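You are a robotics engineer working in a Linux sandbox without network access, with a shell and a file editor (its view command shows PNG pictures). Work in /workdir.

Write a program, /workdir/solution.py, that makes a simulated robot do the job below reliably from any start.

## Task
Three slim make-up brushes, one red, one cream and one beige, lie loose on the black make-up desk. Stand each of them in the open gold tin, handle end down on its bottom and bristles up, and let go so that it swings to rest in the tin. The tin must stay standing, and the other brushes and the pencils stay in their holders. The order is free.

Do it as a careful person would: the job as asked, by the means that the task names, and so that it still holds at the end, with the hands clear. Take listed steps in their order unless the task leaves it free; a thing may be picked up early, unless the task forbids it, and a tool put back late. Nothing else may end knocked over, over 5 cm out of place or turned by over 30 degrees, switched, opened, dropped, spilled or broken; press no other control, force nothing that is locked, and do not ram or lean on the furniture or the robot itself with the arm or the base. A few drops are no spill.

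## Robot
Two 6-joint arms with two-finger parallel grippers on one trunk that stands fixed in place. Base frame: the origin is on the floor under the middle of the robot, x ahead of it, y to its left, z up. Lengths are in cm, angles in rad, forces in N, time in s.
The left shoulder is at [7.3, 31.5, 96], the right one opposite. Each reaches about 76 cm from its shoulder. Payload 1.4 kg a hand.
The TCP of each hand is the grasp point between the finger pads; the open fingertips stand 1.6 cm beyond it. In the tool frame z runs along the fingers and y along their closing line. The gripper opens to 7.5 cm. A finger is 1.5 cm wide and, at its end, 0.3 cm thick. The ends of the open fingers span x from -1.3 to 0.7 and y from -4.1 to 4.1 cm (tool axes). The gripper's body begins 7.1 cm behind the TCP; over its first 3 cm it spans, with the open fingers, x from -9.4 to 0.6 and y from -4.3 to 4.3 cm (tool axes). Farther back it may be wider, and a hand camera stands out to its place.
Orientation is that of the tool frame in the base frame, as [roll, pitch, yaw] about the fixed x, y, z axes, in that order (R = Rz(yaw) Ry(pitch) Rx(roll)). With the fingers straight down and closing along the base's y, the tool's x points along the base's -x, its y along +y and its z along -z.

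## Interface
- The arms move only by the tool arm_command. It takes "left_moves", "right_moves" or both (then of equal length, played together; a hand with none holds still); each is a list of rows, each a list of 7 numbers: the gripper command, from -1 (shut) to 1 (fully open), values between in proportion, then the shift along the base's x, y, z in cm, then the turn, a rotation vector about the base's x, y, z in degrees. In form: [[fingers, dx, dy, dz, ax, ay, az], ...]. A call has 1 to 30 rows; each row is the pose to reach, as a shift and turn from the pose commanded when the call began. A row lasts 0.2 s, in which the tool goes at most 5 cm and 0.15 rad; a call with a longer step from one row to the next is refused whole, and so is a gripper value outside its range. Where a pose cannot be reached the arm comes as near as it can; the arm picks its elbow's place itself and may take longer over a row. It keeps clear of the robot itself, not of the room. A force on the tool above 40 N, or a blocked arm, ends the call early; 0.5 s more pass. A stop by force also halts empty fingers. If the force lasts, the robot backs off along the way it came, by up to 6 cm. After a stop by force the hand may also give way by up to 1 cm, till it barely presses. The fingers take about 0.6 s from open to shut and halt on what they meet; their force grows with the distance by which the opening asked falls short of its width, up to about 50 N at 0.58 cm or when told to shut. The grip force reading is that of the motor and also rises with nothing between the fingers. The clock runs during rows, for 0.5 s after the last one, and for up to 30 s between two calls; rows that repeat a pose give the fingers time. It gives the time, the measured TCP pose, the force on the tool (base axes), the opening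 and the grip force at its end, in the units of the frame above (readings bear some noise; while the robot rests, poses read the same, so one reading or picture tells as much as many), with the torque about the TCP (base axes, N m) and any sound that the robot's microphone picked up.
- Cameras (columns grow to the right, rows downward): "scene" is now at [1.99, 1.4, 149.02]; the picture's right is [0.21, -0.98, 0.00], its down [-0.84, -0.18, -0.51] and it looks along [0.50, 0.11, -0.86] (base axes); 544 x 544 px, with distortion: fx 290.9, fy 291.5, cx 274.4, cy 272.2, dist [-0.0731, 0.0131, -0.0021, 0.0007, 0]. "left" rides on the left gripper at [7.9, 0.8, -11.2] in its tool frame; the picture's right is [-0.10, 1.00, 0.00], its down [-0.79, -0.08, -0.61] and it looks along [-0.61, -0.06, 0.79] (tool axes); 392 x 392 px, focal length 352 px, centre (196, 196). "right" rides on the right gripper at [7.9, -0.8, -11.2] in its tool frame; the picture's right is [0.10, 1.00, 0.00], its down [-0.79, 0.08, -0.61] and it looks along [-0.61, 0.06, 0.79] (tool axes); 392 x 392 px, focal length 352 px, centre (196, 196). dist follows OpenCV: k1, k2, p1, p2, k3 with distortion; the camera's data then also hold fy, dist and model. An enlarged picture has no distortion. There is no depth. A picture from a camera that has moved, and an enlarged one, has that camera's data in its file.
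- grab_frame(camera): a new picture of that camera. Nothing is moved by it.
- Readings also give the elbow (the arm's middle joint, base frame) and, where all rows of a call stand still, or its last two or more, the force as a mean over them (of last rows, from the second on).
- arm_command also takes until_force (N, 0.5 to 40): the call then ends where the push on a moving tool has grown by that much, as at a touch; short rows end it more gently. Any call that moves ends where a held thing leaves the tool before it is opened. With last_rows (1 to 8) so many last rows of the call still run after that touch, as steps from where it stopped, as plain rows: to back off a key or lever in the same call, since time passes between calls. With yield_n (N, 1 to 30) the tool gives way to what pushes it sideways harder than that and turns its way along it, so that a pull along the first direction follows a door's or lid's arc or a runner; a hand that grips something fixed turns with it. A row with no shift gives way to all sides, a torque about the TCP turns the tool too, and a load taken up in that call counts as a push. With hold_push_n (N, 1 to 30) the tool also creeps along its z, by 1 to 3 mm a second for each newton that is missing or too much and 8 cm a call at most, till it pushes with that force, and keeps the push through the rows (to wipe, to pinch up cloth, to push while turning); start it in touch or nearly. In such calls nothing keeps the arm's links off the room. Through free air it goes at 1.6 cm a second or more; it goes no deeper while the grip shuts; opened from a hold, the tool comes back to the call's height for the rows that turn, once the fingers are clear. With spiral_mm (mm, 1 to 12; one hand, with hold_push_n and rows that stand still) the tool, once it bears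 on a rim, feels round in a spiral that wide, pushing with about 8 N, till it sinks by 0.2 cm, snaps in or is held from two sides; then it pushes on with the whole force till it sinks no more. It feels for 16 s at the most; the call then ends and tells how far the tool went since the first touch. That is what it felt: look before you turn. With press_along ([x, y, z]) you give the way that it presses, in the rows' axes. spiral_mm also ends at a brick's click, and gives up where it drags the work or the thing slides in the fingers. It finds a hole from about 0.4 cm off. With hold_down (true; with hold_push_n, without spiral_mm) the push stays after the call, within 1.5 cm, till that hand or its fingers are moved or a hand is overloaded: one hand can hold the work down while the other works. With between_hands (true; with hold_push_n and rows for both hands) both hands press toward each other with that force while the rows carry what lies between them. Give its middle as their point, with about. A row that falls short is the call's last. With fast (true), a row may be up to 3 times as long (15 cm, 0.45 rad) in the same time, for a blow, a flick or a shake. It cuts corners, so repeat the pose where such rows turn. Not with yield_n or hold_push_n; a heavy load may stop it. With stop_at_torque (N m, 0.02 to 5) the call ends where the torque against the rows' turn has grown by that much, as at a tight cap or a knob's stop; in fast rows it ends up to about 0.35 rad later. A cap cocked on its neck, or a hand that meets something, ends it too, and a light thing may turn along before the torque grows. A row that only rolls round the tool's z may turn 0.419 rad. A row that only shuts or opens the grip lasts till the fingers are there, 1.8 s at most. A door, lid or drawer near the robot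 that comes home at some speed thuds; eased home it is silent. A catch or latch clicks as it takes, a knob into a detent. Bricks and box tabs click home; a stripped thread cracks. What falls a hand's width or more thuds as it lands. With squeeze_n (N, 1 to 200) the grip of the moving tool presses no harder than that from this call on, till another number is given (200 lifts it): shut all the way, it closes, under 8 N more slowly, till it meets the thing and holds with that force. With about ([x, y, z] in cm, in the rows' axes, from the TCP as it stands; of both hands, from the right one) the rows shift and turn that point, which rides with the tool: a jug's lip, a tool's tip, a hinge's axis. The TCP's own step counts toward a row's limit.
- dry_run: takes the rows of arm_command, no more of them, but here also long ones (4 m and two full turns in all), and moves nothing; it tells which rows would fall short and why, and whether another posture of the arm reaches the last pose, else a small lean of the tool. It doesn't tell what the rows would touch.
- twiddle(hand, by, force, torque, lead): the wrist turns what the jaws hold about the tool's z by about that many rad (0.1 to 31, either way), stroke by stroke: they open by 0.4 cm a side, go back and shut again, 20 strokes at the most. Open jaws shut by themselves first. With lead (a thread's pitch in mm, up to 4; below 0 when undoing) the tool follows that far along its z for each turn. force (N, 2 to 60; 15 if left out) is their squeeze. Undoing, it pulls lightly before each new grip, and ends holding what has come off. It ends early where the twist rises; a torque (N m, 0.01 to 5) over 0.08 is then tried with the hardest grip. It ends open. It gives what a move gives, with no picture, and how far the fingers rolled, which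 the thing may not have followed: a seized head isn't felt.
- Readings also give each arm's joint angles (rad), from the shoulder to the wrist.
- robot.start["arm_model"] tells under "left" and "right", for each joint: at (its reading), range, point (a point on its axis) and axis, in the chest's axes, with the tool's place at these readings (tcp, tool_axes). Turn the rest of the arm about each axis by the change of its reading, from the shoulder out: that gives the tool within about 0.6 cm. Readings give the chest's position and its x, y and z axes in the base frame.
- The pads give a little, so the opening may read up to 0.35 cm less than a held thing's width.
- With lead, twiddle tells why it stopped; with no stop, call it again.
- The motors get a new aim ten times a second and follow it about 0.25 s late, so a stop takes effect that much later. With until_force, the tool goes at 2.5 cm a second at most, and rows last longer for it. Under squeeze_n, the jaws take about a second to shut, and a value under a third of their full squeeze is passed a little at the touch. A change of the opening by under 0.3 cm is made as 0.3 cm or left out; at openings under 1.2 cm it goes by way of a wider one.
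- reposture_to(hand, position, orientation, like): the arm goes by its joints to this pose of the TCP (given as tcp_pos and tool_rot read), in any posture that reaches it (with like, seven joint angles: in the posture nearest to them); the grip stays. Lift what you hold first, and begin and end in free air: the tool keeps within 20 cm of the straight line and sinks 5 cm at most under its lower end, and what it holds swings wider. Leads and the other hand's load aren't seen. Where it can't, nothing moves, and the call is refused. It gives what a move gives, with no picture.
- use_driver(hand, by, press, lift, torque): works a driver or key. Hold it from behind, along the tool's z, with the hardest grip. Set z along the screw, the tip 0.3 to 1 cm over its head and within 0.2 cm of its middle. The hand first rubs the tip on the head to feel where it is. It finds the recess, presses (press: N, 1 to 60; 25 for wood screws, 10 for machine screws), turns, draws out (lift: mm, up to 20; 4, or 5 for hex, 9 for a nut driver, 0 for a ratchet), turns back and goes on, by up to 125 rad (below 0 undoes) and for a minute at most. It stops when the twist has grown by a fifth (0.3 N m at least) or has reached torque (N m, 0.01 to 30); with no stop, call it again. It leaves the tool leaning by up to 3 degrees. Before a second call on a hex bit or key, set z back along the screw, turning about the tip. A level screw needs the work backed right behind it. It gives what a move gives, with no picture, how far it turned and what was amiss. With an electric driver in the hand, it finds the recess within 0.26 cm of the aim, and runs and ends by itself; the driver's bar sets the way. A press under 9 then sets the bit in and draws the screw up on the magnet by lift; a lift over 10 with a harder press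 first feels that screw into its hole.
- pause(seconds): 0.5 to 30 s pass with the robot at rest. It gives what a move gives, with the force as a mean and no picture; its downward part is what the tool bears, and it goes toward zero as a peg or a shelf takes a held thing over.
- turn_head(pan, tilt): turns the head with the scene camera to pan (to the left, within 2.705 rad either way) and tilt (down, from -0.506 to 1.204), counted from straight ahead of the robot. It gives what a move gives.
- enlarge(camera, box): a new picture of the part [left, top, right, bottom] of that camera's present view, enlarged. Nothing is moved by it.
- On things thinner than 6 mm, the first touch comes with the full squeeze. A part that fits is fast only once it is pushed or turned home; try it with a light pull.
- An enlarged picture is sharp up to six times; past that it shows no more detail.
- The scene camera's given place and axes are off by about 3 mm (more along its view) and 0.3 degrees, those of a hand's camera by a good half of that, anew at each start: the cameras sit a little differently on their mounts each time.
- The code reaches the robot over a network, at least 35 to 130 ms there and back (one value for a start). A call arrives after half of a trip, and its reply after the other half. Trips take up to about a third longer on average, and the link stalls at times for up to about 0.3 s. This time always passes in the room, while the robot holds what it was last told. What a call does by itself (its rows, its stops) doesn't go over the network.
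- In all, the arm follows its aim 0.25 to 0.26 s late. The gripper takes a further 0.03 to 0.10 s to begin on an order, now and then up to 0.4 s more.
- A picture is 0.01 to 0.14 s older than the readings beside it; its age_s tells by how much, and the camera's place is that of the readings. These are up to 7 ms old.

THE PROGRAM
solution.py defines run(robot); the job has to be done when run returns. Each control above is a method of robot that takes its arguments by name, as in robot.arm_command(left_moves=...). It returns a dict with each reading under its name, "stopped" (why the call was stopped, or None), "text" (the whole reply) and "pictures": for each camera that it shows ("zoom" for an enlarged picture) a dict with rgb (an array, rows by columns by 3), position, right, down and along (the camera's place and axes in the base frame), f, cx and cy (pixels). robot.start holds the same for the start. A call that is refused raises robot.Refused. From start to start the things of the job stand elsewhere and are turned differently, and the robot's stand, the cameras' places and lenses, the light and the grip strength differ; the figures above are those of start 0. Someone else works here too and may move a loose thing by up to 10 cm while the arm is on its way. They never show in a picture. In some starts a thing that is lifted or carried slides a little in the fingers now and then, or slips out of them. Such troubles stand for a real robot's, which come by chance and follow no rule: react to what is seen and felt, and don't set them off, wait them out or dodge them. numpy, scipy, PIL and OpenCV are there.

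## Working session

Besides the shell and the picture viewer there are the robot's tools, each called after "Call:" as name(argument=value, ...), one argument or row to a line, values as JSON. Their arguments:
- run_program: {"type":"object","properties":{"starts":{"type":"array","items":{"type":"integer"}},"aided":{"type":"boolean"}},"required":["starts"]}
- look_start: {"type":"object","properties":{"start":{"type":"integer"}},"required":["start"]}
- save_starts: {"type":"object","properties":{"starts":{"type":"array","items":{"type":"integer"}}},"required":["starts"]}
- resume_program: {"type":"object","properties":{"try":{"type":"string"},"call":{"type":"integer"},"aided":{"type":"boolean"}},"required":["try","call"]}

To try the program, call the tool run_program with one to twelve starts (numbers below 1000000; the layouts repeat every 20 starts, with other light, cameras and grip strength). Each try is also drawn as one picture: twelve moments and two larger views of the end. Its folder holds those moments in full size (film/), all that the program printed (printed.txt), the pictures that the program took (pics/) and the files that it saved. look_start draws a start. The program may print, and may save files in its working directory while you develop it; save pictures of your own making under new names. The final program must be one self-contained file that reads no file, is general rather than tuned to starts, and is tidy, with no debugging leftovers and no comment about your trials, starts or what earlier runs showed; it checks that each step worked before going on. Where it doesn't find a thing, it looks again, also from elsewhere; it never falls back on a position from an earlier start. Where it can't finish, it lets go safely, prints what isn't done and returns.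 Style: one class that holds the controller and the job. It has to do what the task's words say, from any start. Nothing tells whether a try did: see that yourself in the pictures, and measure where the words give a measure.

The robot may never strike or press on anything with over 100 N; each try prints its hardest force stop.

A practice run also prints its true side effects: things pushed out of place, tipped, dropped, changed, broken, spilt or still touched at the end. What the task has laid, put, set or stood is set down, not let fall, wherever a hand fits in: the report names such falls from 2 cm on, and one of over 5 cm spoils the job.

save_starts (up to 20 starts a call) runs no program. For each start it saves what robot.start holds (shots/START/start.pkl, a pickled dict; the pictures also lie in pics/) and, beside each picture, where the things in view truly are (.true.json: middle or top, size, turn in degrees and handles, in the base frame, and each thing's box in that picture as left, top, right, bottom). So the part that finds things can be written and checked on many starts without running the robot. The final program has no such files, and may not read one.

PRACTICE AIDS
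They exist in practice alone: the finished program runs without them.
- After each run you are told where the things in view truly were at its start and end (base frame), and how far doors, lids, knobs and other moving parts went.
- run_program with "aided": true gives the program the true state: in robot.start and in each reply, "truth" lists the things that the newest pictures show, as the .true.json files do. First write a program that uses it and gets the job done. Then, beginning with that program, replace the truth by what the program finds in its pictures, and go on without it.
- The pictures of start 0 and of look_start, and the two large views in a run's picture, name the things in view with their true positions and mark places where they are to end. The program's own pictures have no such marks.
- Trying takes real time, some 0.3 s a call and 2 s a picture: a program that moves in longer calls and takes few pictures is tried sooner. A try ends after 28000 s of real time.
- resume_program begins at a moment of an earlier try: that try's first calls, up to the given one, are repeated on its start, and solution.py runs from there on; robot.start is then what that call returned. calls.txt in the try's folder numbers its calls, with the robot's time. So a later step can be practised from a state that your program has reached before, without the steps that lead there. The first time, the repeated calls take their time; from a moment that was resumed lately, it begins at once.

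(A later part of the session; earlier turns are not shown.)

View /workdir/my/all0.png

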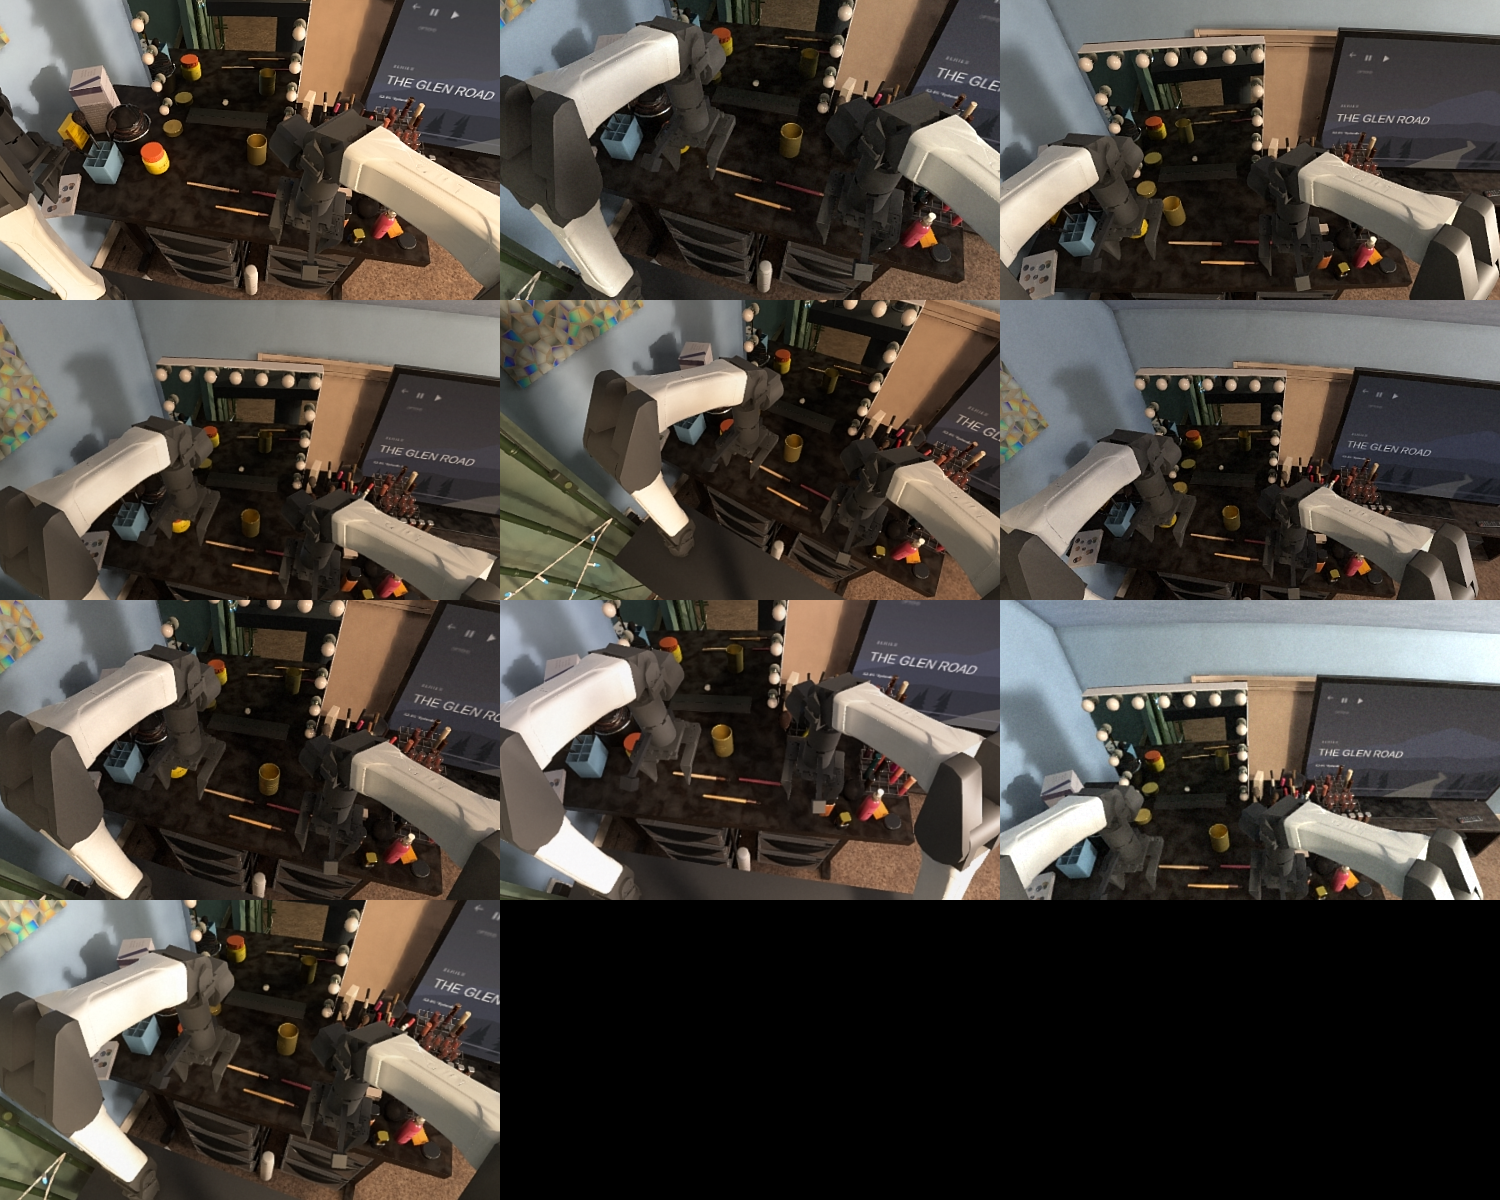

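```bash
cd /workdir; cat > /tmp/a.py <<'E'
import json,pickle,numpy as np
A={}
for s in range(20):
    T={}
    for c in ['scene','left','right']:
        for t in json.load(open(f'shots/{s}/pics/000_{c}.true.json'))['things']: T[t['name']]=t
    o=np.array(T['brow brush']['centre'])-[47,4,74.5]
    for n,t in T.items():
        if 'centre' in t and n not in A: A[n]=(np.round(t['centre']-o,1).tolist(),t.get('size'),t.get('foot_top_z'),t.get('tilt'))
    t=T.get('gold tin',{}).get('top') or T['powder tin']['centre']
    print(s,o,np.round(t-o,1))
for n in A: print(n,A[n])
E
python3 /tmp/a.py
```

```text
0 [5. 0. 0.] [61.  13.8 74.4]
1 [5. 0. 0.] [60.2 12.  74.4]
2 [ 0. -5.  0.] [55.9 32.7 74.4]
3 [ 0. -5.  0.] [54.6 19.4 74.4]
4 [0. 0. 0.] [56.9 21.5 74.4]
5 [0. 0. 0.] [53.6 18.6 74.4]
6 [0. 0. 0.] [53.4 13.8 78.1]
7 [0. 0. 0.] [57.9 19.4 74.4]
8 [0. 0. 0.] [56.  13.3 78.1]
9 [5. 0. 0.] [60.1 15.  74.4]
10 [0. 0. 0.] [56.3 29.  74.4]
11 [0. 0. 0.] [56.9 33.9 74.4]
12 [0. 0. 0.] [56.  15.4 74.4]
13 [0. 0. 0.] [62.1 11.6 74.4]
14 [5. 0. 0.] [53.9 32.5 74.4]
15 [5. 0. 0.] [59.9  9.4 74.4]
16 [ 0. -5.  0.] [61.  23.9 74.4]
17 [ 0. -5.  0.] [53.3 13.1 78.1]
18 [0. 0. 0.] [55.1 24.5 74.4]
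19 [0. 0. 0.] [56.2 27.8 74.4]
blending brush ([46.1, 24.2, 74.5], [1.1, 1.0, 18.3], [74.0, 75.0], 90)
brow brush ([47.0, 4.0, 74.5], [1.0, 1.0, 16.8], [74.0, 75.0], 90)
eyeshadow brush ([39.6, 13.4, 74.5], [1.0, 1.0, 17.3], [74.0, 75.0], 90)
blush brush ([44.3, 63.2, 82.7], [3.2, 2.3, 17.8], [73.7, 91.7], 22)
foundation cap ([39.9, -14.1, 83.0], [3.1, 3.1, 3.6], [81.2, 84.8], 0)
eyeshadow palette lid ([33.1, 71.3, 75.4], None, None, None)
eyeshadow palette ([33.1, 71.3, 74.5], [15.0, 10.0, 1.1], [74.0, 75.1], 0)
perfume cap ([36.2, -19.2, 78.6], [2.7, 2.7, 2.4], [77.4, 79.8], 0)
foundation bottle ([39.9, -14.1, 78.3], [3.3, 3.3, 8.6], [74.0, 82.6], 0)
brush holder ([45.9, 60.6, 78.2], [10.5, 7.1, 8.5], [74.0, 82.5], 0)
contour brush ([50.6, 58.5, 82.2], [3.8, 2.7, 16.8], [73.6, 90.9], 22)
fan brush ([50.1, 64.2, 83.4], [4.2, 3.0, 19.3], [73.5, 93.3], 22)
perfume bottle ([36.2, -19.2, 75.9], [3.4, 3.4, 3.8], [74.0, 77.8], 0)
body balm jar lid ([51.3, 45.4, 80.5], [6.8, 6.8, 2.2], [79.4, 81.6], 0)
face mist bottle ([40.4, -25.6, 79.9], [4.0, 4.0, 11.9], [74.0, 85.9], 0)
face mist pump ([40.4, -25.6, 87.3], None, None, None)
kabuki brush ([46.2, -21.7, 77.5], [6.6, 6.6, 7.0], [74.0, 81.0], 0)
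string light button ([1.1, 47.2, 109.2], None, None, None)
body balm jar ([51.3, 45.4, 77.6], [7.8, 7.7, 7.2], [74.0, 81.2], 0)
lipstick cap ([48.8, -26.1, 79.4], [2.0, 2.0, 4.8], [77.0, 81.8], 0)
lash glue box ([51.8, -15.5, 75.0], [3.0, 4.5, 2.0], [74.0, 76.0], 0)
powder tin ([55.9, 32.7, 78.1], [6.2, 6.2, 8.2], [74.0, 82.2], 0)
powder brush ([61.0, -0.7, 82.7], [4.6, 3.3, 17.8], [73.4, 92.0], 22)
blotting paper pack ([43.4, -30.4, 74.2], [6.2, 4.6, 0.5], [74.0, 74.5], 0)
powder compact lid ([39.1, -34.2, 75.4], None, None, None)
mascara ([52.2, -26.0, 79.2], [1.8, 1.8, 8.1], [75.1, 83.2], 0)
mascara wand ([52.3, -28.8, 81.4], [1.8, 1.8, 10.0], [76.4, 86.4], 0)
powder compact ([39.1, -34.2, 74.5], [5.0, 5.0, 1.1], [74.0, 75.1], 0)
brush pot ([65.4, -3.4, 77.5], [9.3, 6.3, 7.0], [74.0, 81.0], 0)
liquid lipstick wand ([58.5, -25.7, 83.1], [1.8, 1.8, 10.1], [78.1, 88.2], 0)
```

```bash
cd /workdir; cat > solution.py <<'E'
import numpy as np, pickle
def run(robot):
    s=robot.start
    L=np.array([25,50,103])-s['left_tcp_pos']; R=np.array([22,-28,103])-s['right_tcp_pos']
    n=8
    r=robot.arm_command(left_moves=[[1,*(L*(i+1)/n),0,0,0] for i in range(n)],right_moves=[[1,*(R*(i+1)/n),0,0,0] for i in range(n)])
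    print(r['text']); print(r.keys(), r['pictures'].keys())
    r=robot.turn_head(pan=0.25,tilt=0.95)
    print(r['text']); print(r['pictures'].keys())
    out=[]
    r=robot.grab_frame(camera='scene'); out.append(r)
    print(r['text'], r.keys())
    for box in ([182,182,362,362],[227,235,317,325],[232,195,322,285]):
        r=robot.enlarge(camera='scene',box=box); out.append(r)
        print(r['text'], {k:(v if k!='rgb' else v.shape) for k,v in r['pictures']['zoom'].items()})
    r=robot.dry_run(right_moves=[[1,30,30,-10,0,-60,0]])
    print(r)
    pickle.dump(out,open('o.pkl','wb'))
E
```

```text
(no output)
```

Call:
run_program(
  starts=[0],
  aided=true,
)

```text
start 0: the program ran to its end; ended at 4 s after 7 calls; force stops 0; side effects: none; picture: runs/002_start0/film.png
truly, at the start (base frame, cm): blending brush middle [51.1, 24.2, 74.5], turned 0.0 degrees; gold tin top [66.0, 13.8, 74.4], turned 48.0 degrees; brow brush middle [52.0, 4.0, 74.5], turned 0.0 degrees; eyeshadow brush middle [44.6, 13.4, 74.5], turned 0.0 degrees; blush brush middle [49.3, 63.2, 82.7], turned -1.0 degrees; foundation cap middle [44.9, -14.1, 83.0], turned 8.0 degrees; eyeshadow palette lid middle [38.1, 71.3, 75.4], turned to -0.0 degrees (shut 0.0, open 125.0); eyeshadow palette middle [38.1, 71.3, 74.5], turned 20.0 degrees; perfume cap middle [41.2, -19.2, 78.6], turned 20.0 degrees; foundation bottle middle [44.9, -14.1, 78.3], turned 8.0 degrees; brush holder middle [50.9, 60.6, 78.2], turned 8.0 degrees; contour brush middle [55.6, 58.5, 82.2], turned 2.0 degrees; fan brush middle [55.1, 64.2, 83.4], turned -2.0 degrees; perfume bottle middle [41.2, -19.2, 75.9], turned 20.0 degrees; body balm jar lid middle [56.3, 45.4, 80.5], turned 0.0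 degrees; face mist bottle middle [45.4, -25.6, 79.9], turned -8.0 degrees
truly, at the end (base frame, cm): blending brush middle [51.1, 24.2, 74.5], turned 0.0 degrees; gold tin top [66.0, 13.8, 74.4], turned 48.0 degrees; brow brush middle [52.0, 4.0, 74.5], turned 0.0 degrees; eyeshadow brush middle [44.6, 13.4, 74.5], turned 0.0 degrees; string light button middle [6.1, 47.2, 109.2], slid to -0.0 (shut 0.0, open 0.3); face mist pump middle [45.4, -25.6, 87.3], slid to -0.0 (shut 0.0, open 0.5); perfume cap middle [41.2, -19.2, 78.6], turned 20.0 degrees; blush brush middle [49.3, 63.2, 82.7], turned -1.0 degrees; foundation cap middle [44.9, -14.1, 83.0], turned 8.0 degrees; face mist bottle middle [45.4, -25.6, 79.9], turned -8.0 degrees; perfume bottle middle [41.2, -19.2, 75.9], turned 20.0 degrees; powder compact lid middle [44.1, -34.2, 75.4], turned to -0.0 degrees (shut 0.0, open 125.0); foundation bottle middle [44.9, -14.1, 78.3], turned 8.0 degrees; contour brush middle [55.6, 58.5, 82.2], turned 2.0 degrees; powder compact middle [44.1, -34.2, 74.5], turned 10.0 degrees; eyeshadow palette lid middle [38.1, 71.3, 75.4], turned to -0.0 degrees (shut 0.0, open 125.0)
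truly, parts that move: eyeshadow palette lid turns from 0 (shut) to 125 (open) degrees: -0 at the start, -0 to -0 on the way, -0 at the end; powder compact lid turns from 0 (shut) to 125 (open) degrees: -0 at the start, -0 to -0 on the way, -0 at the end; string light button slides from 0 (shut) to 3 (open) mm: -0 at the start, -0 to -0 on the way, -0 at the end; face mist pump slides from 0 (shut) to 5 (open) mm: -0 at the start, -0 to -0 on the way, -0 at the end
 'age_s': 0.033, 'rgb': (544, 544, 3)}
{'stopped': None, 'text': 'every row is in reach', 'every row is in reach': '', 'truth': [{'name': 'blending brush', 'centre': [51.1, 24.2, 74.5], 'size': [1.1, 1.0, 18.3], 'yaw': 0.0, 'tilt': 90, 'foot_top_z': [74.0, 75.0]}, {'name': 'gold tin', 'top': [66.0, 13.8, 74.4], 'size': [4.2, 4.2], 'yaw': 48.0}, {'name': 'brow brush', 'centre': [52.0, 4.0, 74.5], 'size': [1.0, 1.0, 16.8], 'yaw': 0.0, 'tilt': 90, 'foot_top_z': [74.0, 75.0]}, {'name': 'eyeshadow brush', 'centre': [44.6, 13.4, 74.5], 'size': [1.0, 1.0, 17.3], 'yaw': 0.0, 'tilt': 90, 'foot_top_z': [74.0, 75.0]}, {'name': 'string light button', 'centre': [6.1, 47.2, 109.2], 'handles': [[6.1, 47.0, 109.2]], 'moves': 'slides', 'axis': [0.0, 1.0, 0.0], 'now': -0.0, 'shut_open': [0.0, 0.3]}, {'name': 'face mist pump', 'centre': [45.4, -25.6, 87.3], 'handles': [[45.4, -25.6, 88.1]], 'moves': 'slides', 'axis': [0.0, 0.0, -1.0], 'now': -0.0, 'shut_open': [0.0, 0.5]}, {'name': 'perfume cap', 'centre': [41.2, -19.2, 78.6], 'size': [2.7, 2.7, 2.4], 'yaw': 20.0, 'tilt': 0, 'foot_top_z': [77.4, 79.8]}, {'name': 'blush brush', 'centre': [49.3, 63.2, 82.7], 'size': [3.2, 2.3, 17.8], 'yaw': -1.0, 'tilt': 22, 'foot_top_z': [73.7, 91.7]}, {'name': 'foundation cap', 'centre': [44.9, -14.1, 83.0], 'size': [3.1, 3.1, 3.6], 'yaw': 8.0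, 'tilt': 0, 'foot_top_z': [81.2, 84.8]}, {'name': 'face mist bottle', 'centre': [45.4, -25.6, 79.9], 'size': [4.0, 4.0, 11.9], 'yaw': -8.0, 'tilt': 0, 'foot_top_z': [74.0, 85.9]}, {'name': 'perfume bottle', 'centre': [41.2, -19.2, 75.9], 'size': [3.4, 3.4, 3.8], 'yaw': 20.0, 'tilt': 0, 'foot_top_z': [74.0, 77.8]}, {'name': 'powder compact lid', 'centre': [44.1, -34.2, 75.4], 'handles': [[44.5, -36.7, 75.5]], 'moves': 'turns', 'axis': [-0.98, -0.17, 0.0], 'pivot': [43.7, -31.7, 75.2], 'now': -0.0, 'shut_open': [0.0, 125.0]}, {'name': 'foundation bottle', 'centre': [44.9, -14.1, 78.3], 'size': [3.3, 3.3, 8.6], 'yaw': 8.0, 'tilt': 0, 'foot_top_z': [74.0, 82.6]}, {'name': 'contour brush', 'centre': [55.6, 58.5, 82.2], 'size': [3.8, 2.7, 16.8], 'yaw': 2.0, 'tilt': 22, 'foot_top_z': [73.6, 90.9]}, {'name': 'powder compact', 'centre': [44.1, -34.2, 74.5], 'size': [5.0, 5.0, 1.1], 'yaw': 10.0, 'tilt': 0, 'foot_top_z': [74.0, 75.1]}, {'name': 'eyeshadow palette lid', 'centre': [38.1, 71.3, 75.4], 'handles': [[39.8, 66.7, 75.5]], 'moves': 'turns', 'axis': [-0.94, -0.34, 0.0], 'pivot': [36.4, 76.0, 75.2], 'now': -0.0, 'shut_open': [0.0, 125.0]}], 'pictures': {}}
```

```bash
cd /workdir/runs/002_start0; ls . pics film; cat calls.txt; cut -c1-420 printed.txt | head -70
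```

```text
.:
calls.txt
film
film.png
o.pkl
pics
printed.txt
solution.py

film:
00_0s.png
01_0s.png
02_0s.png
03_3s.png
04_3s.png
05_3s.png
06_3s.png
07_3s.png
08_3s.png
09_4s.png
10_4s.png
11_4s.png

pics:
000_left.json
000_left.png
000_right.json
000_right.png
000_scene.json
000_scene.png
003_scene.json
003_scene.png
004_zoom.json
004_zoom.png
005_zoom.json
005_zoom.png
006_zoom.json
006_zoom.png
1 2.2 s arm_command
2 3.3 s turn_head
3 3.4 s grab_frame
4 3.5 s enlarge
5 3.5 s enlarge
6 3.6 s enlarge
7 3.7 s dry_run
clock: 2.2
left_tcp_pos: [25.23, 50.41, 102.67]
left_tool_rot: [3.126, 0.004, -3.141]
left_contact_force: [-0.4, 1.0, -1.9]
left_ft_torque: [0.1, -0.11, 0.01]
left_width: 7.5
left_gripper_force: 0.0
left_joint angles: [-0.707, 0.157, 0.0, 1.47, 1.503, 1.581, -0.707]
left_elbow: [10.7, 34.0, 122.1]
right_tcp_pos: [22.37, -27.61, 102.63]
right_tool_rot: [-3.124, 0.003, -3.14]
right_contact_force: [0.0, 2.1, -0.5]
right_ft_torque: [-0.03, -0.08, -0.06]
right_width: 7.5
right_gripper_force: 0.0
right_joint angles: [0.129, -0.223, 0.0, 1.838, 1.527, 1.59, 0.129]
right_elbow: [2.21, -30.52, 121.67]
right hand out of reach, approached as far as the arm can: row 8 (row 8: joint 4 at its end (1 is at the shoulder); short by 0.7 cm and 0.0 rad)
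left joints allow a turn about the tool's z of: [1.396, -2.967]
right joints allow a turn about the tool's z of: [0.524, -0.698]
chest position: [0.0, -0.01, 96.0]
chest axes: [[1.0, 0.0, 0.0], [0.0, 1.0, 0.0], [0.0, 0.0, 1.0]]
head pan, tilt: [0.211, 1.037]
dict_keys(['stopped', 'text', 'clock', 'left_tcp_pos', 'left_tool_rot', 'left_contact_force', 'left_ft_torque', 'left_width', 'left_gripper_force', 'left_joint angles', 'left_elbow', 'right_tcp_pos', 'right_tool_rot', 'right_contact_force', 'right_ft_torque', 'right_width', 'right_gripper_force', 'right_joint angles', 'right_elbow', 'right hand out of reach, approached as far as the arm can', "left joints allow a tur
clock: 3.3
left_tcp_pos: [25.24, 50.42, 102.67]
left_tool_rot: [3.126, 0.004, -3.141]
left_contact_force: [0.5, 1.4, -1.9]
left_ft_torque: [0.05, -0.13, -0.04]
left_width: 7.5
left_gripper_force: 0.0
left_joint angles: [-0.707, 0.157, 0.0, 1.47, 1.503, 1.581, -0.707]
left_elbow: [10.7, 34.0, 122.1]
right_tcp_pos: [22.36, -27.61, 102.63]
right_tool_rot: [-3.123, 0.003, -3.14]
right_contact_force: [1.4, 1.2, 1.1]
right_ft_torque: [-0.05, -0.05, -0.07]
right_width: 7.5
right_gripper_force: 0.1
right_joint angles: [0.129, -0.223, 0.0, 1.838, 1.527, 1.59, 0.129]
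right_elbow: [2.21, -30.52, 121.67]
chest position: [0.0, -0.01, 96.0]
chest axes: [[1.0, 0.0, 0.0], [0.0, 1.0, 0.0], [0.0, 0.0, 1.0]]
head pan, tilt: [0.251, 0.951]
dict_keys([])
taken dict_keys(['stopped', 'text', 'taken', 'truth', 'pictures'])
2.98 times; it has an f, cx and cy of its own {'position': array([  2.44,   1.8 , 149.62]), 'right': array([ 0.2485, -0.9686,  0.    ]), 'down': array([-0.7884, -0.2022, -0.581 ]), 'along': array([ 0.5628,  0.1444, -0.8139]), 'f': 865.7, 'cx': 279.6, 'cy': 271.7, 'age_s': 0.039, 'rgb': (544, 544, 3)}
6.01 times; it has an f, cx and cy of its own {'position': array([  2.44,   1.8 , 149.62]), 'right': array([ 0.2485, -0.9686,  0.    ]), 'down': array([-0.7884, -0.2022, -0.581 ]), 'along': array([ 0.5628,  0.1444, -0.8139]), 'f': 1749.5, 'cx': 286.5, 'cy': 224.4, 'age_s': 0.019, 'rgb': (544, 544, 3)}
6.01 times; it has an f, cx and cy of its own {'position': array([  2.44,   1.8 , 149.62]), 'right': array([ 0.2485, -0.9686,  0.    ]), 'down': array([-0.7884, -0.2022, -0.581 ]), 'along': array([ 0.5628,  0.1444, -0.8139]), 'f': 1747.8, 'cx': 256.5, 'cy': 466.1, 'age_s': 0.033, 'rgb': (544, 544, 3)}
{'stopped': None, 'text': 'every row is in reach', 'every row is in reach': '', 'truth': [{'name': 'blending brush', 'centre': [51.1, 24.2, 74.5], 'size': [1.1, 1.0, 18.3], 'yaw': 0.0, 'tilt': 90, 'foot_top_z': [74.0, 75.0]}, {'name': 'gold tin', 'top': [66.0, 13.8, 74.4], 'size': [4.2, 4.2], 'yaw': 48.0}, {'name': 'brow brush', 'centre': [52.0, 4.0, 74.5], 'size': [1.0, 1.0, 16.8], 'yaw': 0.0, 'tilt': 90, 'foot_top_
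```

View /workdir/runs/002_start0/film.png

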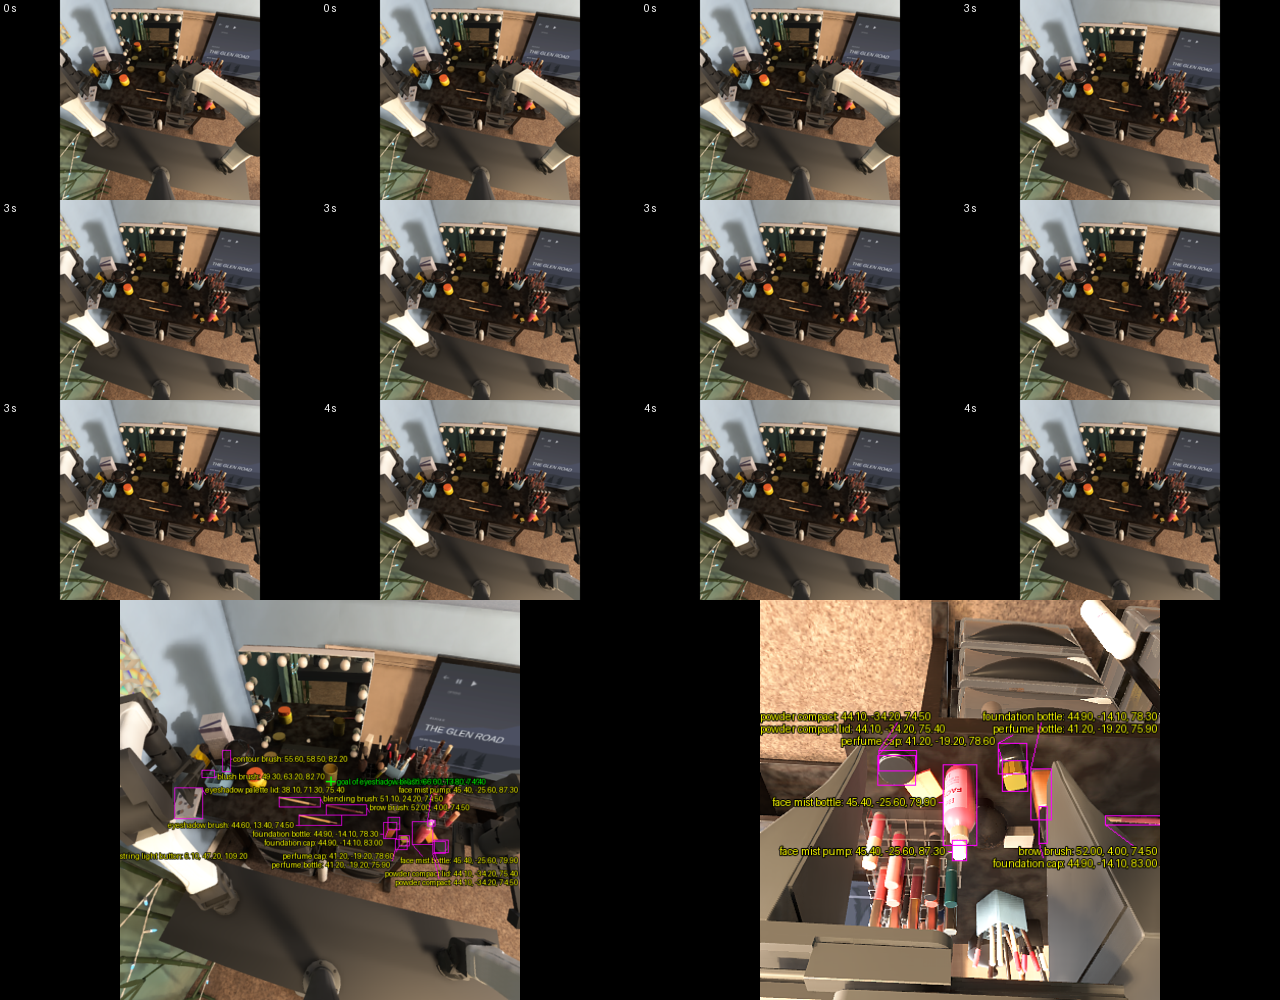

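```bash
cd /workdir; cat > mont.py <<'E'
import sys,numpy as np
from PIL import Image, ImageDraw
# mont.py out cols size files...
out,cols,size=sys.argv[1],int(sys.argv[2]),int(sys.argv[3]); fs=sys.argv[4:]
rows=(len(fs)+cols-1)//cols
M=Image.new('RGB',(cols*size,rows*size))
for i,f in enumerate(fs):
    im=Image.open(f).convert('RGB'); s=size/max(im.size); im=im.resize((int(im.size[0]*s),int(im.size[1]*s)),Image.LANCZOS)
    ImageDraw.Draw(im).text((2,2),f.replace('runs/','').replace('pics/','')[-34:],fill=(0,255,0))
    M.paste(im,((i%cols)*size,(i//cols)*size))
M.save(out)
E
python3 mont.py my/m.png 3 544 runs/002_start0/pics/00[456]_zoom.png
```

```text
(no output)
```

View /workdir/my/m.png

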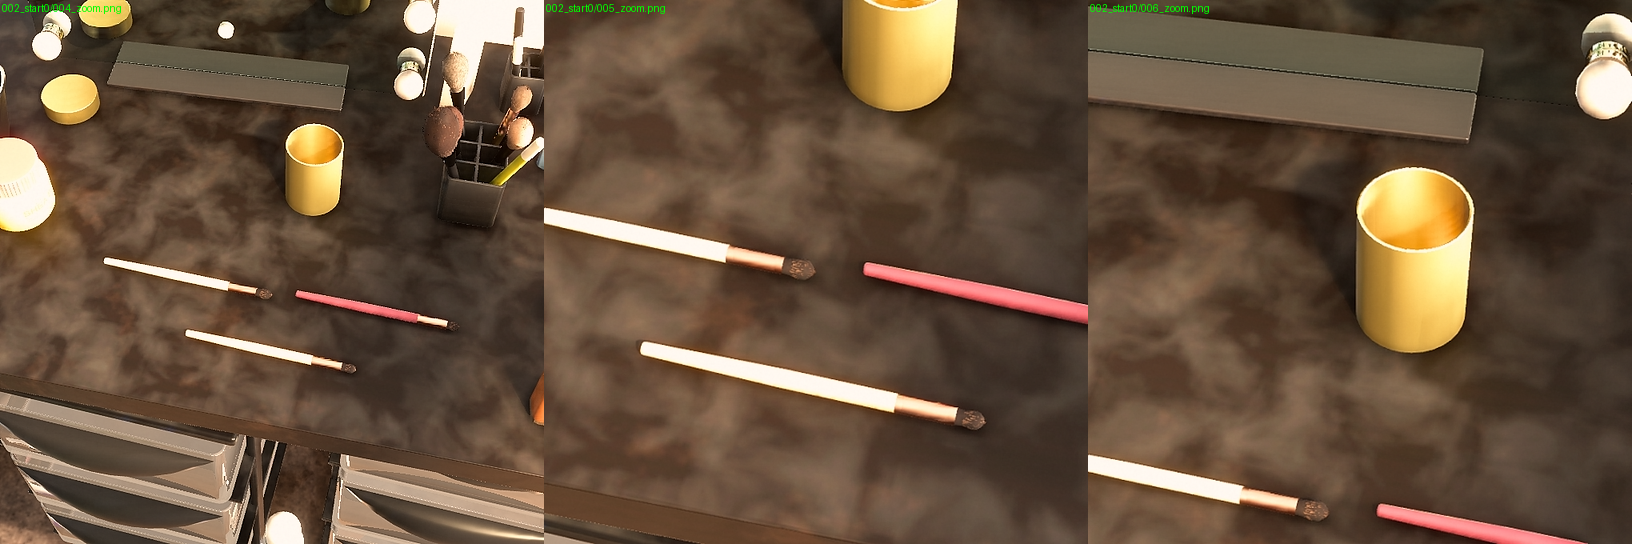

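```bash
cd /workdir; cat > kin.py <<'E'
import numpy as np
from scipy.spatial.transform import Rotation as Rot
UP=np.array([0.,0.,1.])
def unit(v):
    v=np.asarray(v,float); return v/np.linalg.norm(v)
def spin(axis,angle):
    x,y,z=axis; K=np.array([[0,-z,y],[z,0,-x],[-y,x,0.]])
    return np.eye(3)+np.sin(angle)*K+(1-np.cos(angle))*K@K
def cross(a,b):
    return np.array([a[1]*b[2]-a[2]*b[1],a[2]*b[0]-a[0]*b[2],a[0]*b[1]-a[1]*b[0]])
def angle_about(axis,a,b):
    return np.arctan2(axis@cross(a,b),a@b-(a@axis)*(b@axis))
def wrap(a): return (a+np.pi)%(2*np.pi)-np.pi
class Arm:
    def __init__(s,start,hand):
        m=start['arm_model'][hand]; k=[0,1,3,4,5,6]
        c=np.array(start['chest position'])
        s.at=np.array(m['at'])[k]; s.rng=np.array(m['range'])[k]
        s.pt=np.array(m['point'])[k]+c; s.ax=np.array([unit(m['axis'][i]) for i in k])
        s.tcp=np.array(m['tcp'])+c; s.R=Rot.from_matrix(np.array(m['tool_axes']).T).as_matrix()
        s.wrist=s.pt[5]+s.ax[5]*((s.pt[4]-s.pt[5])@s.ax[5])
        s.wt=s.R.T@(s.wrist-s.tcp)
    def fk(s,q):
        p,R=s.tcp,s.R
        for i in range(5,-1,-1):
            T=spin(s.ax[i],q[i]-s.at[i]); p=s.pt[i]+T@(p-s.pt[i]); R=T@R
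        return p,R
    def ik(s,p,R):
        ax,pt=s.ax,s.pt
        w=p+R@s.wt
        d0=angle_about(ax[0],s.wrist-pt[0],w-pt[0])
        B=spin(ax[0],-d0); w=pt[0]+B@(w-pt[0]); D=B@R@s.R.T
        n=ax[1]; roll=D@ax[5]
        pitch=angle_about(n,ax[5],roll)
        P=spin(n,pitch)
        d4=angle_about(ax[4],ax[5],P.T@roll)
        rest=spin(ax[4],-d4)@P.T@D
        d5=angle_about(ax[5],ax[4],rest@ax[4])
        flat=lambda v:v-n*(v@n)
        goal=flat(w-P@(s.wrist-pt[3])-pt[1]); up=flat(pt[2]-pt[1]); fore=flat(pt[3]-pt[2])
        a,b,c=map(np.linalg.norm,(up,fore,goal))
        cs=(c*c-a*a-b*b)/(2*a*b)
        if abs(cs)>1: return None
        d2=np.arccos(cs)-angle_about(n,up,fore)
        d1=angle_about(n,up+spin(n,d2)@fore,goal)
        return wrap(s.at+[d0,d1,d2,pitch-d1-d2,d4,d5])
    def margin(s,p,R):
        q=s.ik(p,R)
        if q is None: return -9,None
        return min((q-s.rng[:,0]).min(),(s.rng[:,1]-q).min()),q
def frame(x,z):
    return np.column_stack([x,cross(z,x),z])
E
cat > /tmp/c.py <<'E'
import sys; sys.path.insert(0,'/workdir')
from kin import *
import pickle
np.set_printoptions(precision=2,suppress=True)
st=pickle.load(open('shots/0/start.pkl','rb'))
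A={h:Arm(st,h) for h in('left','right')}
for h in A:
    print(A[h].wt, np.linalg.norm(A[h].pt[2]-A[h].pt[1]),np.linalg.norm(A[h].pt[3]-A[h].pt[2]),np.linalg.norm(A[h].wrist-A[h].pt[3]))
    for s in (3,18):
        d=pickle.load(open(f'shots/{s}/start.pkl','rb'))
        print(A[h].ik(np.array(d[h+'_tcp_pos']),Rot.from_euler('xyz',d[h+'_tool_rot']).as_matrix()),d[h+'_joint angles'])
    q=np.array([.3,.8,1.2,.3,1.0,-.7]); print(A[h].ik(*A[h].fk(q)))
h_=np.array([0,1.,0])
for g in ([46,22],[51,22],[47,1],[52,1],[47,-4],[39.6,11],[39.6,6]):
    for hand,side in (('left',1),('right',-1),('right',1)):
        out=[]
        for th in (0,15,25,35):
            t=np.radians(th); z=h_*np.sin(t)-UP*np.cos(t); x=side*(h_*np.cos(t)+UP*np.sin(t))
            m,q=A[hand].margin(np.array([*g,75.6]),frame(x,z)); out.append(f'{th}:{m:.2f}')
        print(g,hand,side,out,q)
print()
for tin in ([66,13.8],[65,9.4],[53.3,8],[54,19],[57,34]):
  for hand,side in (('left',1),('right',1),('right',-1),('left',-1)):
    for th in (30,45):
        ok=[]
        for az in range(-180,180,10):
            f=np.array([np.cos(np.radians(az)),np.sin(np.radians(az)),0]);t=np.radians(th)
            z=f*np.cos(t)-UP*np.sin(t); x=side*(-UP*np.cos(t)-f*np.sin(t))
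            if all(A[hand].margin(np.array([*tin,zz]),frame(x,z))[0]>0.08 for zz in (85,96)): ok.append(az)
        print(tin,hand,side,th,ok)
E
python3 /tmp/c.py
```

```text
[ -4.4   -0.   -16.63] 26.399337112889793 25.22273775782478 7.405216323261807
[0.19 0.11 1.6  1.43 1.57 0.19] [0.192, 0.112, 0.0, 1.595, 1.433, 1.574, 0.19]
[-0.    0.42  1.49  1.23  1.58 -0.  ] [-0.002, 0.415, 0.0, 1.496, 1.229, 1.578, 0.0]
[ 0.3  0.8  1.2  0.3  1.  -0.7]
[ -4.4    0.01 -16.63] 26.39691269826834 25.221153819760115 7.3971181821701455
[0.79 0.35 1.59 1.2  1.58 0.79] [0.792, 0.346, 0.0, 1.593, 1.199, 1.578, 0.789]
[0.85 0.46 1.43 1.25 1.56 0.85] [0.852, 0.461, 0.0, 1.429, 1.246, 1.562, 0.848]
[ 0.3  0.8  1.2  0.3  1.  -0.7]
[46, 22] left 1 ['0:0.79', '15:0.69', '25:0.58', '35:0.44'] [ 0.49  1.14  1.22  1.1   2.1  -1.  ]
[46, 22] right -1 ['0:-9.00', '15:-9.00', '25:-9.00', '35:-9.00'] None
[46, 22] right 1 ['0:-9.00', '15:-9.00', '25:-9.00', '35:-0.38'] [0.77 1.43 0.64 0.62 1.15 2.44]
[51, 22] left 1 ['0:0.66', '15:0.53', '25:0.40', '35:0.23'] [ 0.44  1.36  0.76  1.31  2.12 -1.05]
[51, 22] right -1 ['0:-9.00', '15:-9.00', '25:-9.00', '35:-9.00'] None
[51, 22] right 1 ['0:-9.00', '15:-9.00', '25:-9.00', '35:-9.00'] None
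[47, 1] left 1 ['0:0.29', '15:-9.00', '25:-9.00', '35:-9.00'] None
[47, 1] right -1 ['0:-9.00', '15:0.65', '25:0.87', '35:1.02'] [ 0.55  0.96  1.37  0.46  1.06 -0.93]
[47, 1] right 1 ['0:-0.09', '15:-0.03', '25:-0.00', '35:-0.00'] [0.41 0.98 1.56 0.33 1.02 2.06]
[52, 1] left 1 ['0:-9.00', '15:-9.00', '25:-9.00', '35:-9.00'] None
[52, 1] right -1 ['0:-9.00', '15:-9.00', '25:0.61', '35:0.85'] [ 0.5   1.15  0.98  0.68  1.04 -0.98]
[52, 1] right 1 ['0:-0.04', '15:0.02', '25:0.04', '35:0.05'] [0.37 1.14 1.22 0.53 1.01 2.01]
[47, -4] left 1 ['0:-9.00', '15:-9.00', '25:-9.00', '35:-9.00'] None
[47, -4] right -1 ['0:0.45', '15:0.76', '25:0.93', '35:0.99'] [ 0.46  0.88  1.51  0.45  1.03 -1.03]
[47, -4] right 1 ['0:0.00', '15:0.07', '25:0.11', '35:0.12'] [0.3  0.94 1.64 0.35 0.99 1.94]
[39.6, 11] left 1 ['0:0.84', '15:0.61', '25:0.42', '35:0.21'] [ 0.76  1.25  1.02  1.33  2.   -0.71]
[39.6, 11] right -1 ['0:-9.00', '15:0.61', '25:0.93', '35:1.10'] [ 0.81  0.96  1.39  0.33  1.16 -0.67]
[39.6, 11] right 1 ['0:-0.34', '15:-0.30', '25:-0.29', '35:-0.30'] [0.69 0.93 1.69 0.1  1.11 2.36]
[39.6, 6] left 1 ['0:0.75', '15:0.46', '25:0.22', '35:-0.17'] [ 0.84  1.58  0.33  1.71  1.97 -0.64]
[39.6, 6] right -1 ['0:0.33', '15:0.79', '25:1.04', '35:1.09'] [ 0.73  0.84  1.61  0.25  1.13 -0.74]
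[39.6, 6] right 1 ['0:-0.27', '15:-0.21', '25:-0.20', '35:-0.20'] [0.6  0.86 1.84 0.07 1.08 2.26]

[66, 13.8] left 1 30 [-60, -50, -40, -30, -20, -10, 0, 10, 20, 30]
[66, 13.8] left 1 45 [-30, -20, -10, 0]
[66, 13.8] right 1 30 []
[66, 13.8] right 1 45 []
[66, 13.8] right -1 30 []
[66, 13.8] right -1 45 []
[66, 13.8] left -1 30 []
[66, 13.8] left -1 45 []
[65, 9.4] left 1 30 [-60, -50, -40, -30, -20, -10, 0, 10, 20, 30]
[65, 9.4] left 1 45 [-30, -20, -10, 0]
[65, 9.4] right 1 30 []
[65, 9.4] right 1 45 []
[65, 9.4] right -1 30 []
[65, 9.4] right -1 45 []
[65, 9.4] left -1 30 []
[65, 9.4] left -1 45 []
[53.3, 8] left 1 30 [-90, -80, -70, -60, -50, -40, -30, -20, -10, 0, 10, 20, 30, 40]
[53.3, 8] left 1 45 [-90, -80, -70, -60, -50, -40, -30, -20, -10, 0, 10, 20, 30, 40]
[53.3, 8] right 1 30 [-10, 0, 10, 20, 30, 40, 50, 60, 70, 80, 90]
[53.3, 8] right 1 45 [10, 20, 30, 40, 50, 60, 70]
[53.3, 8] right -1 30 []
[53.3, 8] right -1 45 []
[53.3, 8] left -1 30 [-90, 40]
[53.3, 8] left -1 45 [-90, 40]
[54, 19] left 1 30 [-80, -70, -60, -50, -40, -30, -20, -10, 0, 10, 20, 30, 40, 50, 60]
[54, 19] left 1 45 [-80, -70, -60, -50, -40, -30, -20, -10, 0, 10, 20, 30, 40, 50, 60]
[54, 19] right 1 30 [30, 40, 50, 60]
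[54, 19] right 1 45 []
[54, 19] right -1 30 []
[54, 19] right -1 45 []
[54, 19] left -1 30 [-80, 50, 60]
[54, 19] left -1 45 [-90, -80, -70, 50, 60]
[57, 34] left 1 30 [-60, -50, -40, -30, -20, -10, 0, 10, 20, 30, 40, 50, 60, 70]
[57, 34] left 1 45 [-60, -50, -40, -30, -20, -10, 0, 10, 20, 30, 40, 50, 60, 70]
[57, 34] right 1 30 []
[57, 34] right 1 45 []
[57, 34] right -1 30 []
[57, 34] right -1 45 []
[57, 34] left -1 30 [-70, -60, 70, 80]
[57, 34] left -1 45 [-70, -60, 70]
```

```bash
cd /workdir; cat > base.py <<'E'
import pickle
np.set_printoptions(precision=2,suppress=True,linewidth=200)
class Dev:
    def __init__(s,robot):
        s.robot=robot; s.now=robot.start; s.grip={'left':1,'right':1}; s.log=[]
        if 'arm_model' in robot.start: s.arm={h:Arm(robot.start,h) for h in('left','right')}
        s.scene=None
    def pose(s,h):
        return np.array(s.now[h+'_tcp_pos']),Rot.from_euler('xyz',s.now[h+'_tool_rot']).as_matrix()
    def send(s,h,rows,**k):
        s.now=s.robot.arm_command(**{h+'_moves':[[float(v) for v in r] for r in rows]},**k)
        r=s.now
        extra=[l for l in r['text'].split('\n') if not l.startswith(('left_','right_','chest','head','clock','left joints','right joints'))]
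        print(r['clock'],h,r[h+'_tcp_pos'],r[h+'_contact_force'],r[h+'_width'],r[h+'_gripper_force'],r['stopped'],extra)
        return r
    def go(s,h,p,R=None,grip=None,step=3.5,**k):
        if grip is not None: s.grip[h]=grip
        p0,R0=s.pose(h); d=np.array(p)-p0
        w=np.zeros(3) if R is None else Rot.from_matrix(R@R0.T).as_rotvec()
        n=int(min(30,max(1,np.ceil(np.linalg.norm(d)/step),np.ceil(np.linalg.norm(w)/0.12))))
        return s.send(h,[[s.grip[h],*(d*(i+1)/n),*np.degrees(w*(i+1)/n)] for i in range(n)],**k)
    def shift(s,h,d,n=1,grip=None,**k):
        if grip is not None: s.grip[h]=grip
        return s.send(h,[[s.grip[h],*(np.array(d)*(i+1)/n),0,0,0] for i in range(n)],**k)
    def snap(s,c):
        r=s.robot.grab_frame(camera=c); s.log.append((c,r['pictures'][c],s.now,r.get('truth')))
        if c=='scene': s.scene=r['pictures'][c]
        s.truth={t['name']:t for t in r.get('truth',[])}
        return r['pictures'][c]
    def zoom(s,p,k=6):
        c=s.scene; d=np.array(p)-c['position']; z=d@c['along']
        u=c['cx']+c['f']*(d@c['right'])/z; v=c['cy']+c['f']*(d@c['down'])/z; a=272/k
        r=s.robot.enlarge(camera='scene',box=[u-a,v-a,u+a,v+a]); s.log.append(('zoom',r['pictures']['zoom'],s.now,r.get('truth')))
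        s.truth={t['name']:t for t in r.get('truth',[])}
        return r['pictures']['zoom']
    def tell(s):
        for n in('gold tin','powder tin','blending brush','eyeshadow brush','brow brush'):
            if n in s.truth: print('     ',n,{k:v for k,v in s.truth[n].items() if k not in('name','size','box')})
    def save(s): pickle.dump(s.log,open('log.pkl','wb'))
def graspR(h_,th,side=1):
    t=np.radians(th); return frame(side*(h_*np.cos(t)+UP*np.sin(t)),h_*np.sin(t)-UP*np.cos(t))
def standR(az,th):
    f=np.array([np.cos(np.radians(az)),np.sin(np.radians(az)),0]);t=np.radians(th)
    return frame(-UP*np.cos(t)-f*np.sin(t),f*np.cos(t)-UP*np.sin(t))
E
cat kin.py base.py > solution.py; cat >> solution.py <<'E'
def run(robot):
    s=Dev(robot)
    s.go('right',[24,-28,100]); s.go('left',[25,50,101])
    s.now=robot.turn_head(pan=0.3,tilt=0.9); s.snap('scene'); s.tell()
    b=np.array(s.truth['blending brush']['centre']); tin=np.array(s.truth['gold tin']['top'])
    h=np.array([0,1.,0]); R=graspR(h,30)
    g=b+h*(9.15-11.5)-R[:,2]*0.9
    s.go('left',g+[0,0,18],R); s.snap('left'); s.zoom(g+[0,0,24],4)
    s.go('left',g+[0,0,7],R,grip=0.2); s.snap('left'); s.zoom(g+[0,-3,12],5)
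    s.go('left',g+[0,0,3],R); s.snap('left'); s.zoom(g+[0,0,3])
    for i in range(12):
        r=s.shift('left',[0,0,-.4])
        print(r['left_tool_rot'],r['left_ft_torque'])
    s.snap('left'); s.zoom(g)
    s.shift('left',[0,0,1.2])
    s.shift('left',[0,0,0],grip=-1); s.snap('left'); s.zoom(g); s.tell()
    s.shift('left',[0,0,8],n=4); s.snap('left'); s.zoom(g+[0,0,8]); s.tell()
    R2=standR(-20,30)
    s.go('left',[50,20,97],R2); s.snap('left'); s.zoom([48,20,96],5); s.tell()
    p=tin+[0,0,11.5]-R2[:,2]*.9
    s.go('left',p+[0,0,11],R2);s.go('left',p+[0,0,10],R2); s.snap('left'); s.zoom(tin+[0,0,13]); s.tell()
    s.save()
E
```

```text
(no output)
```

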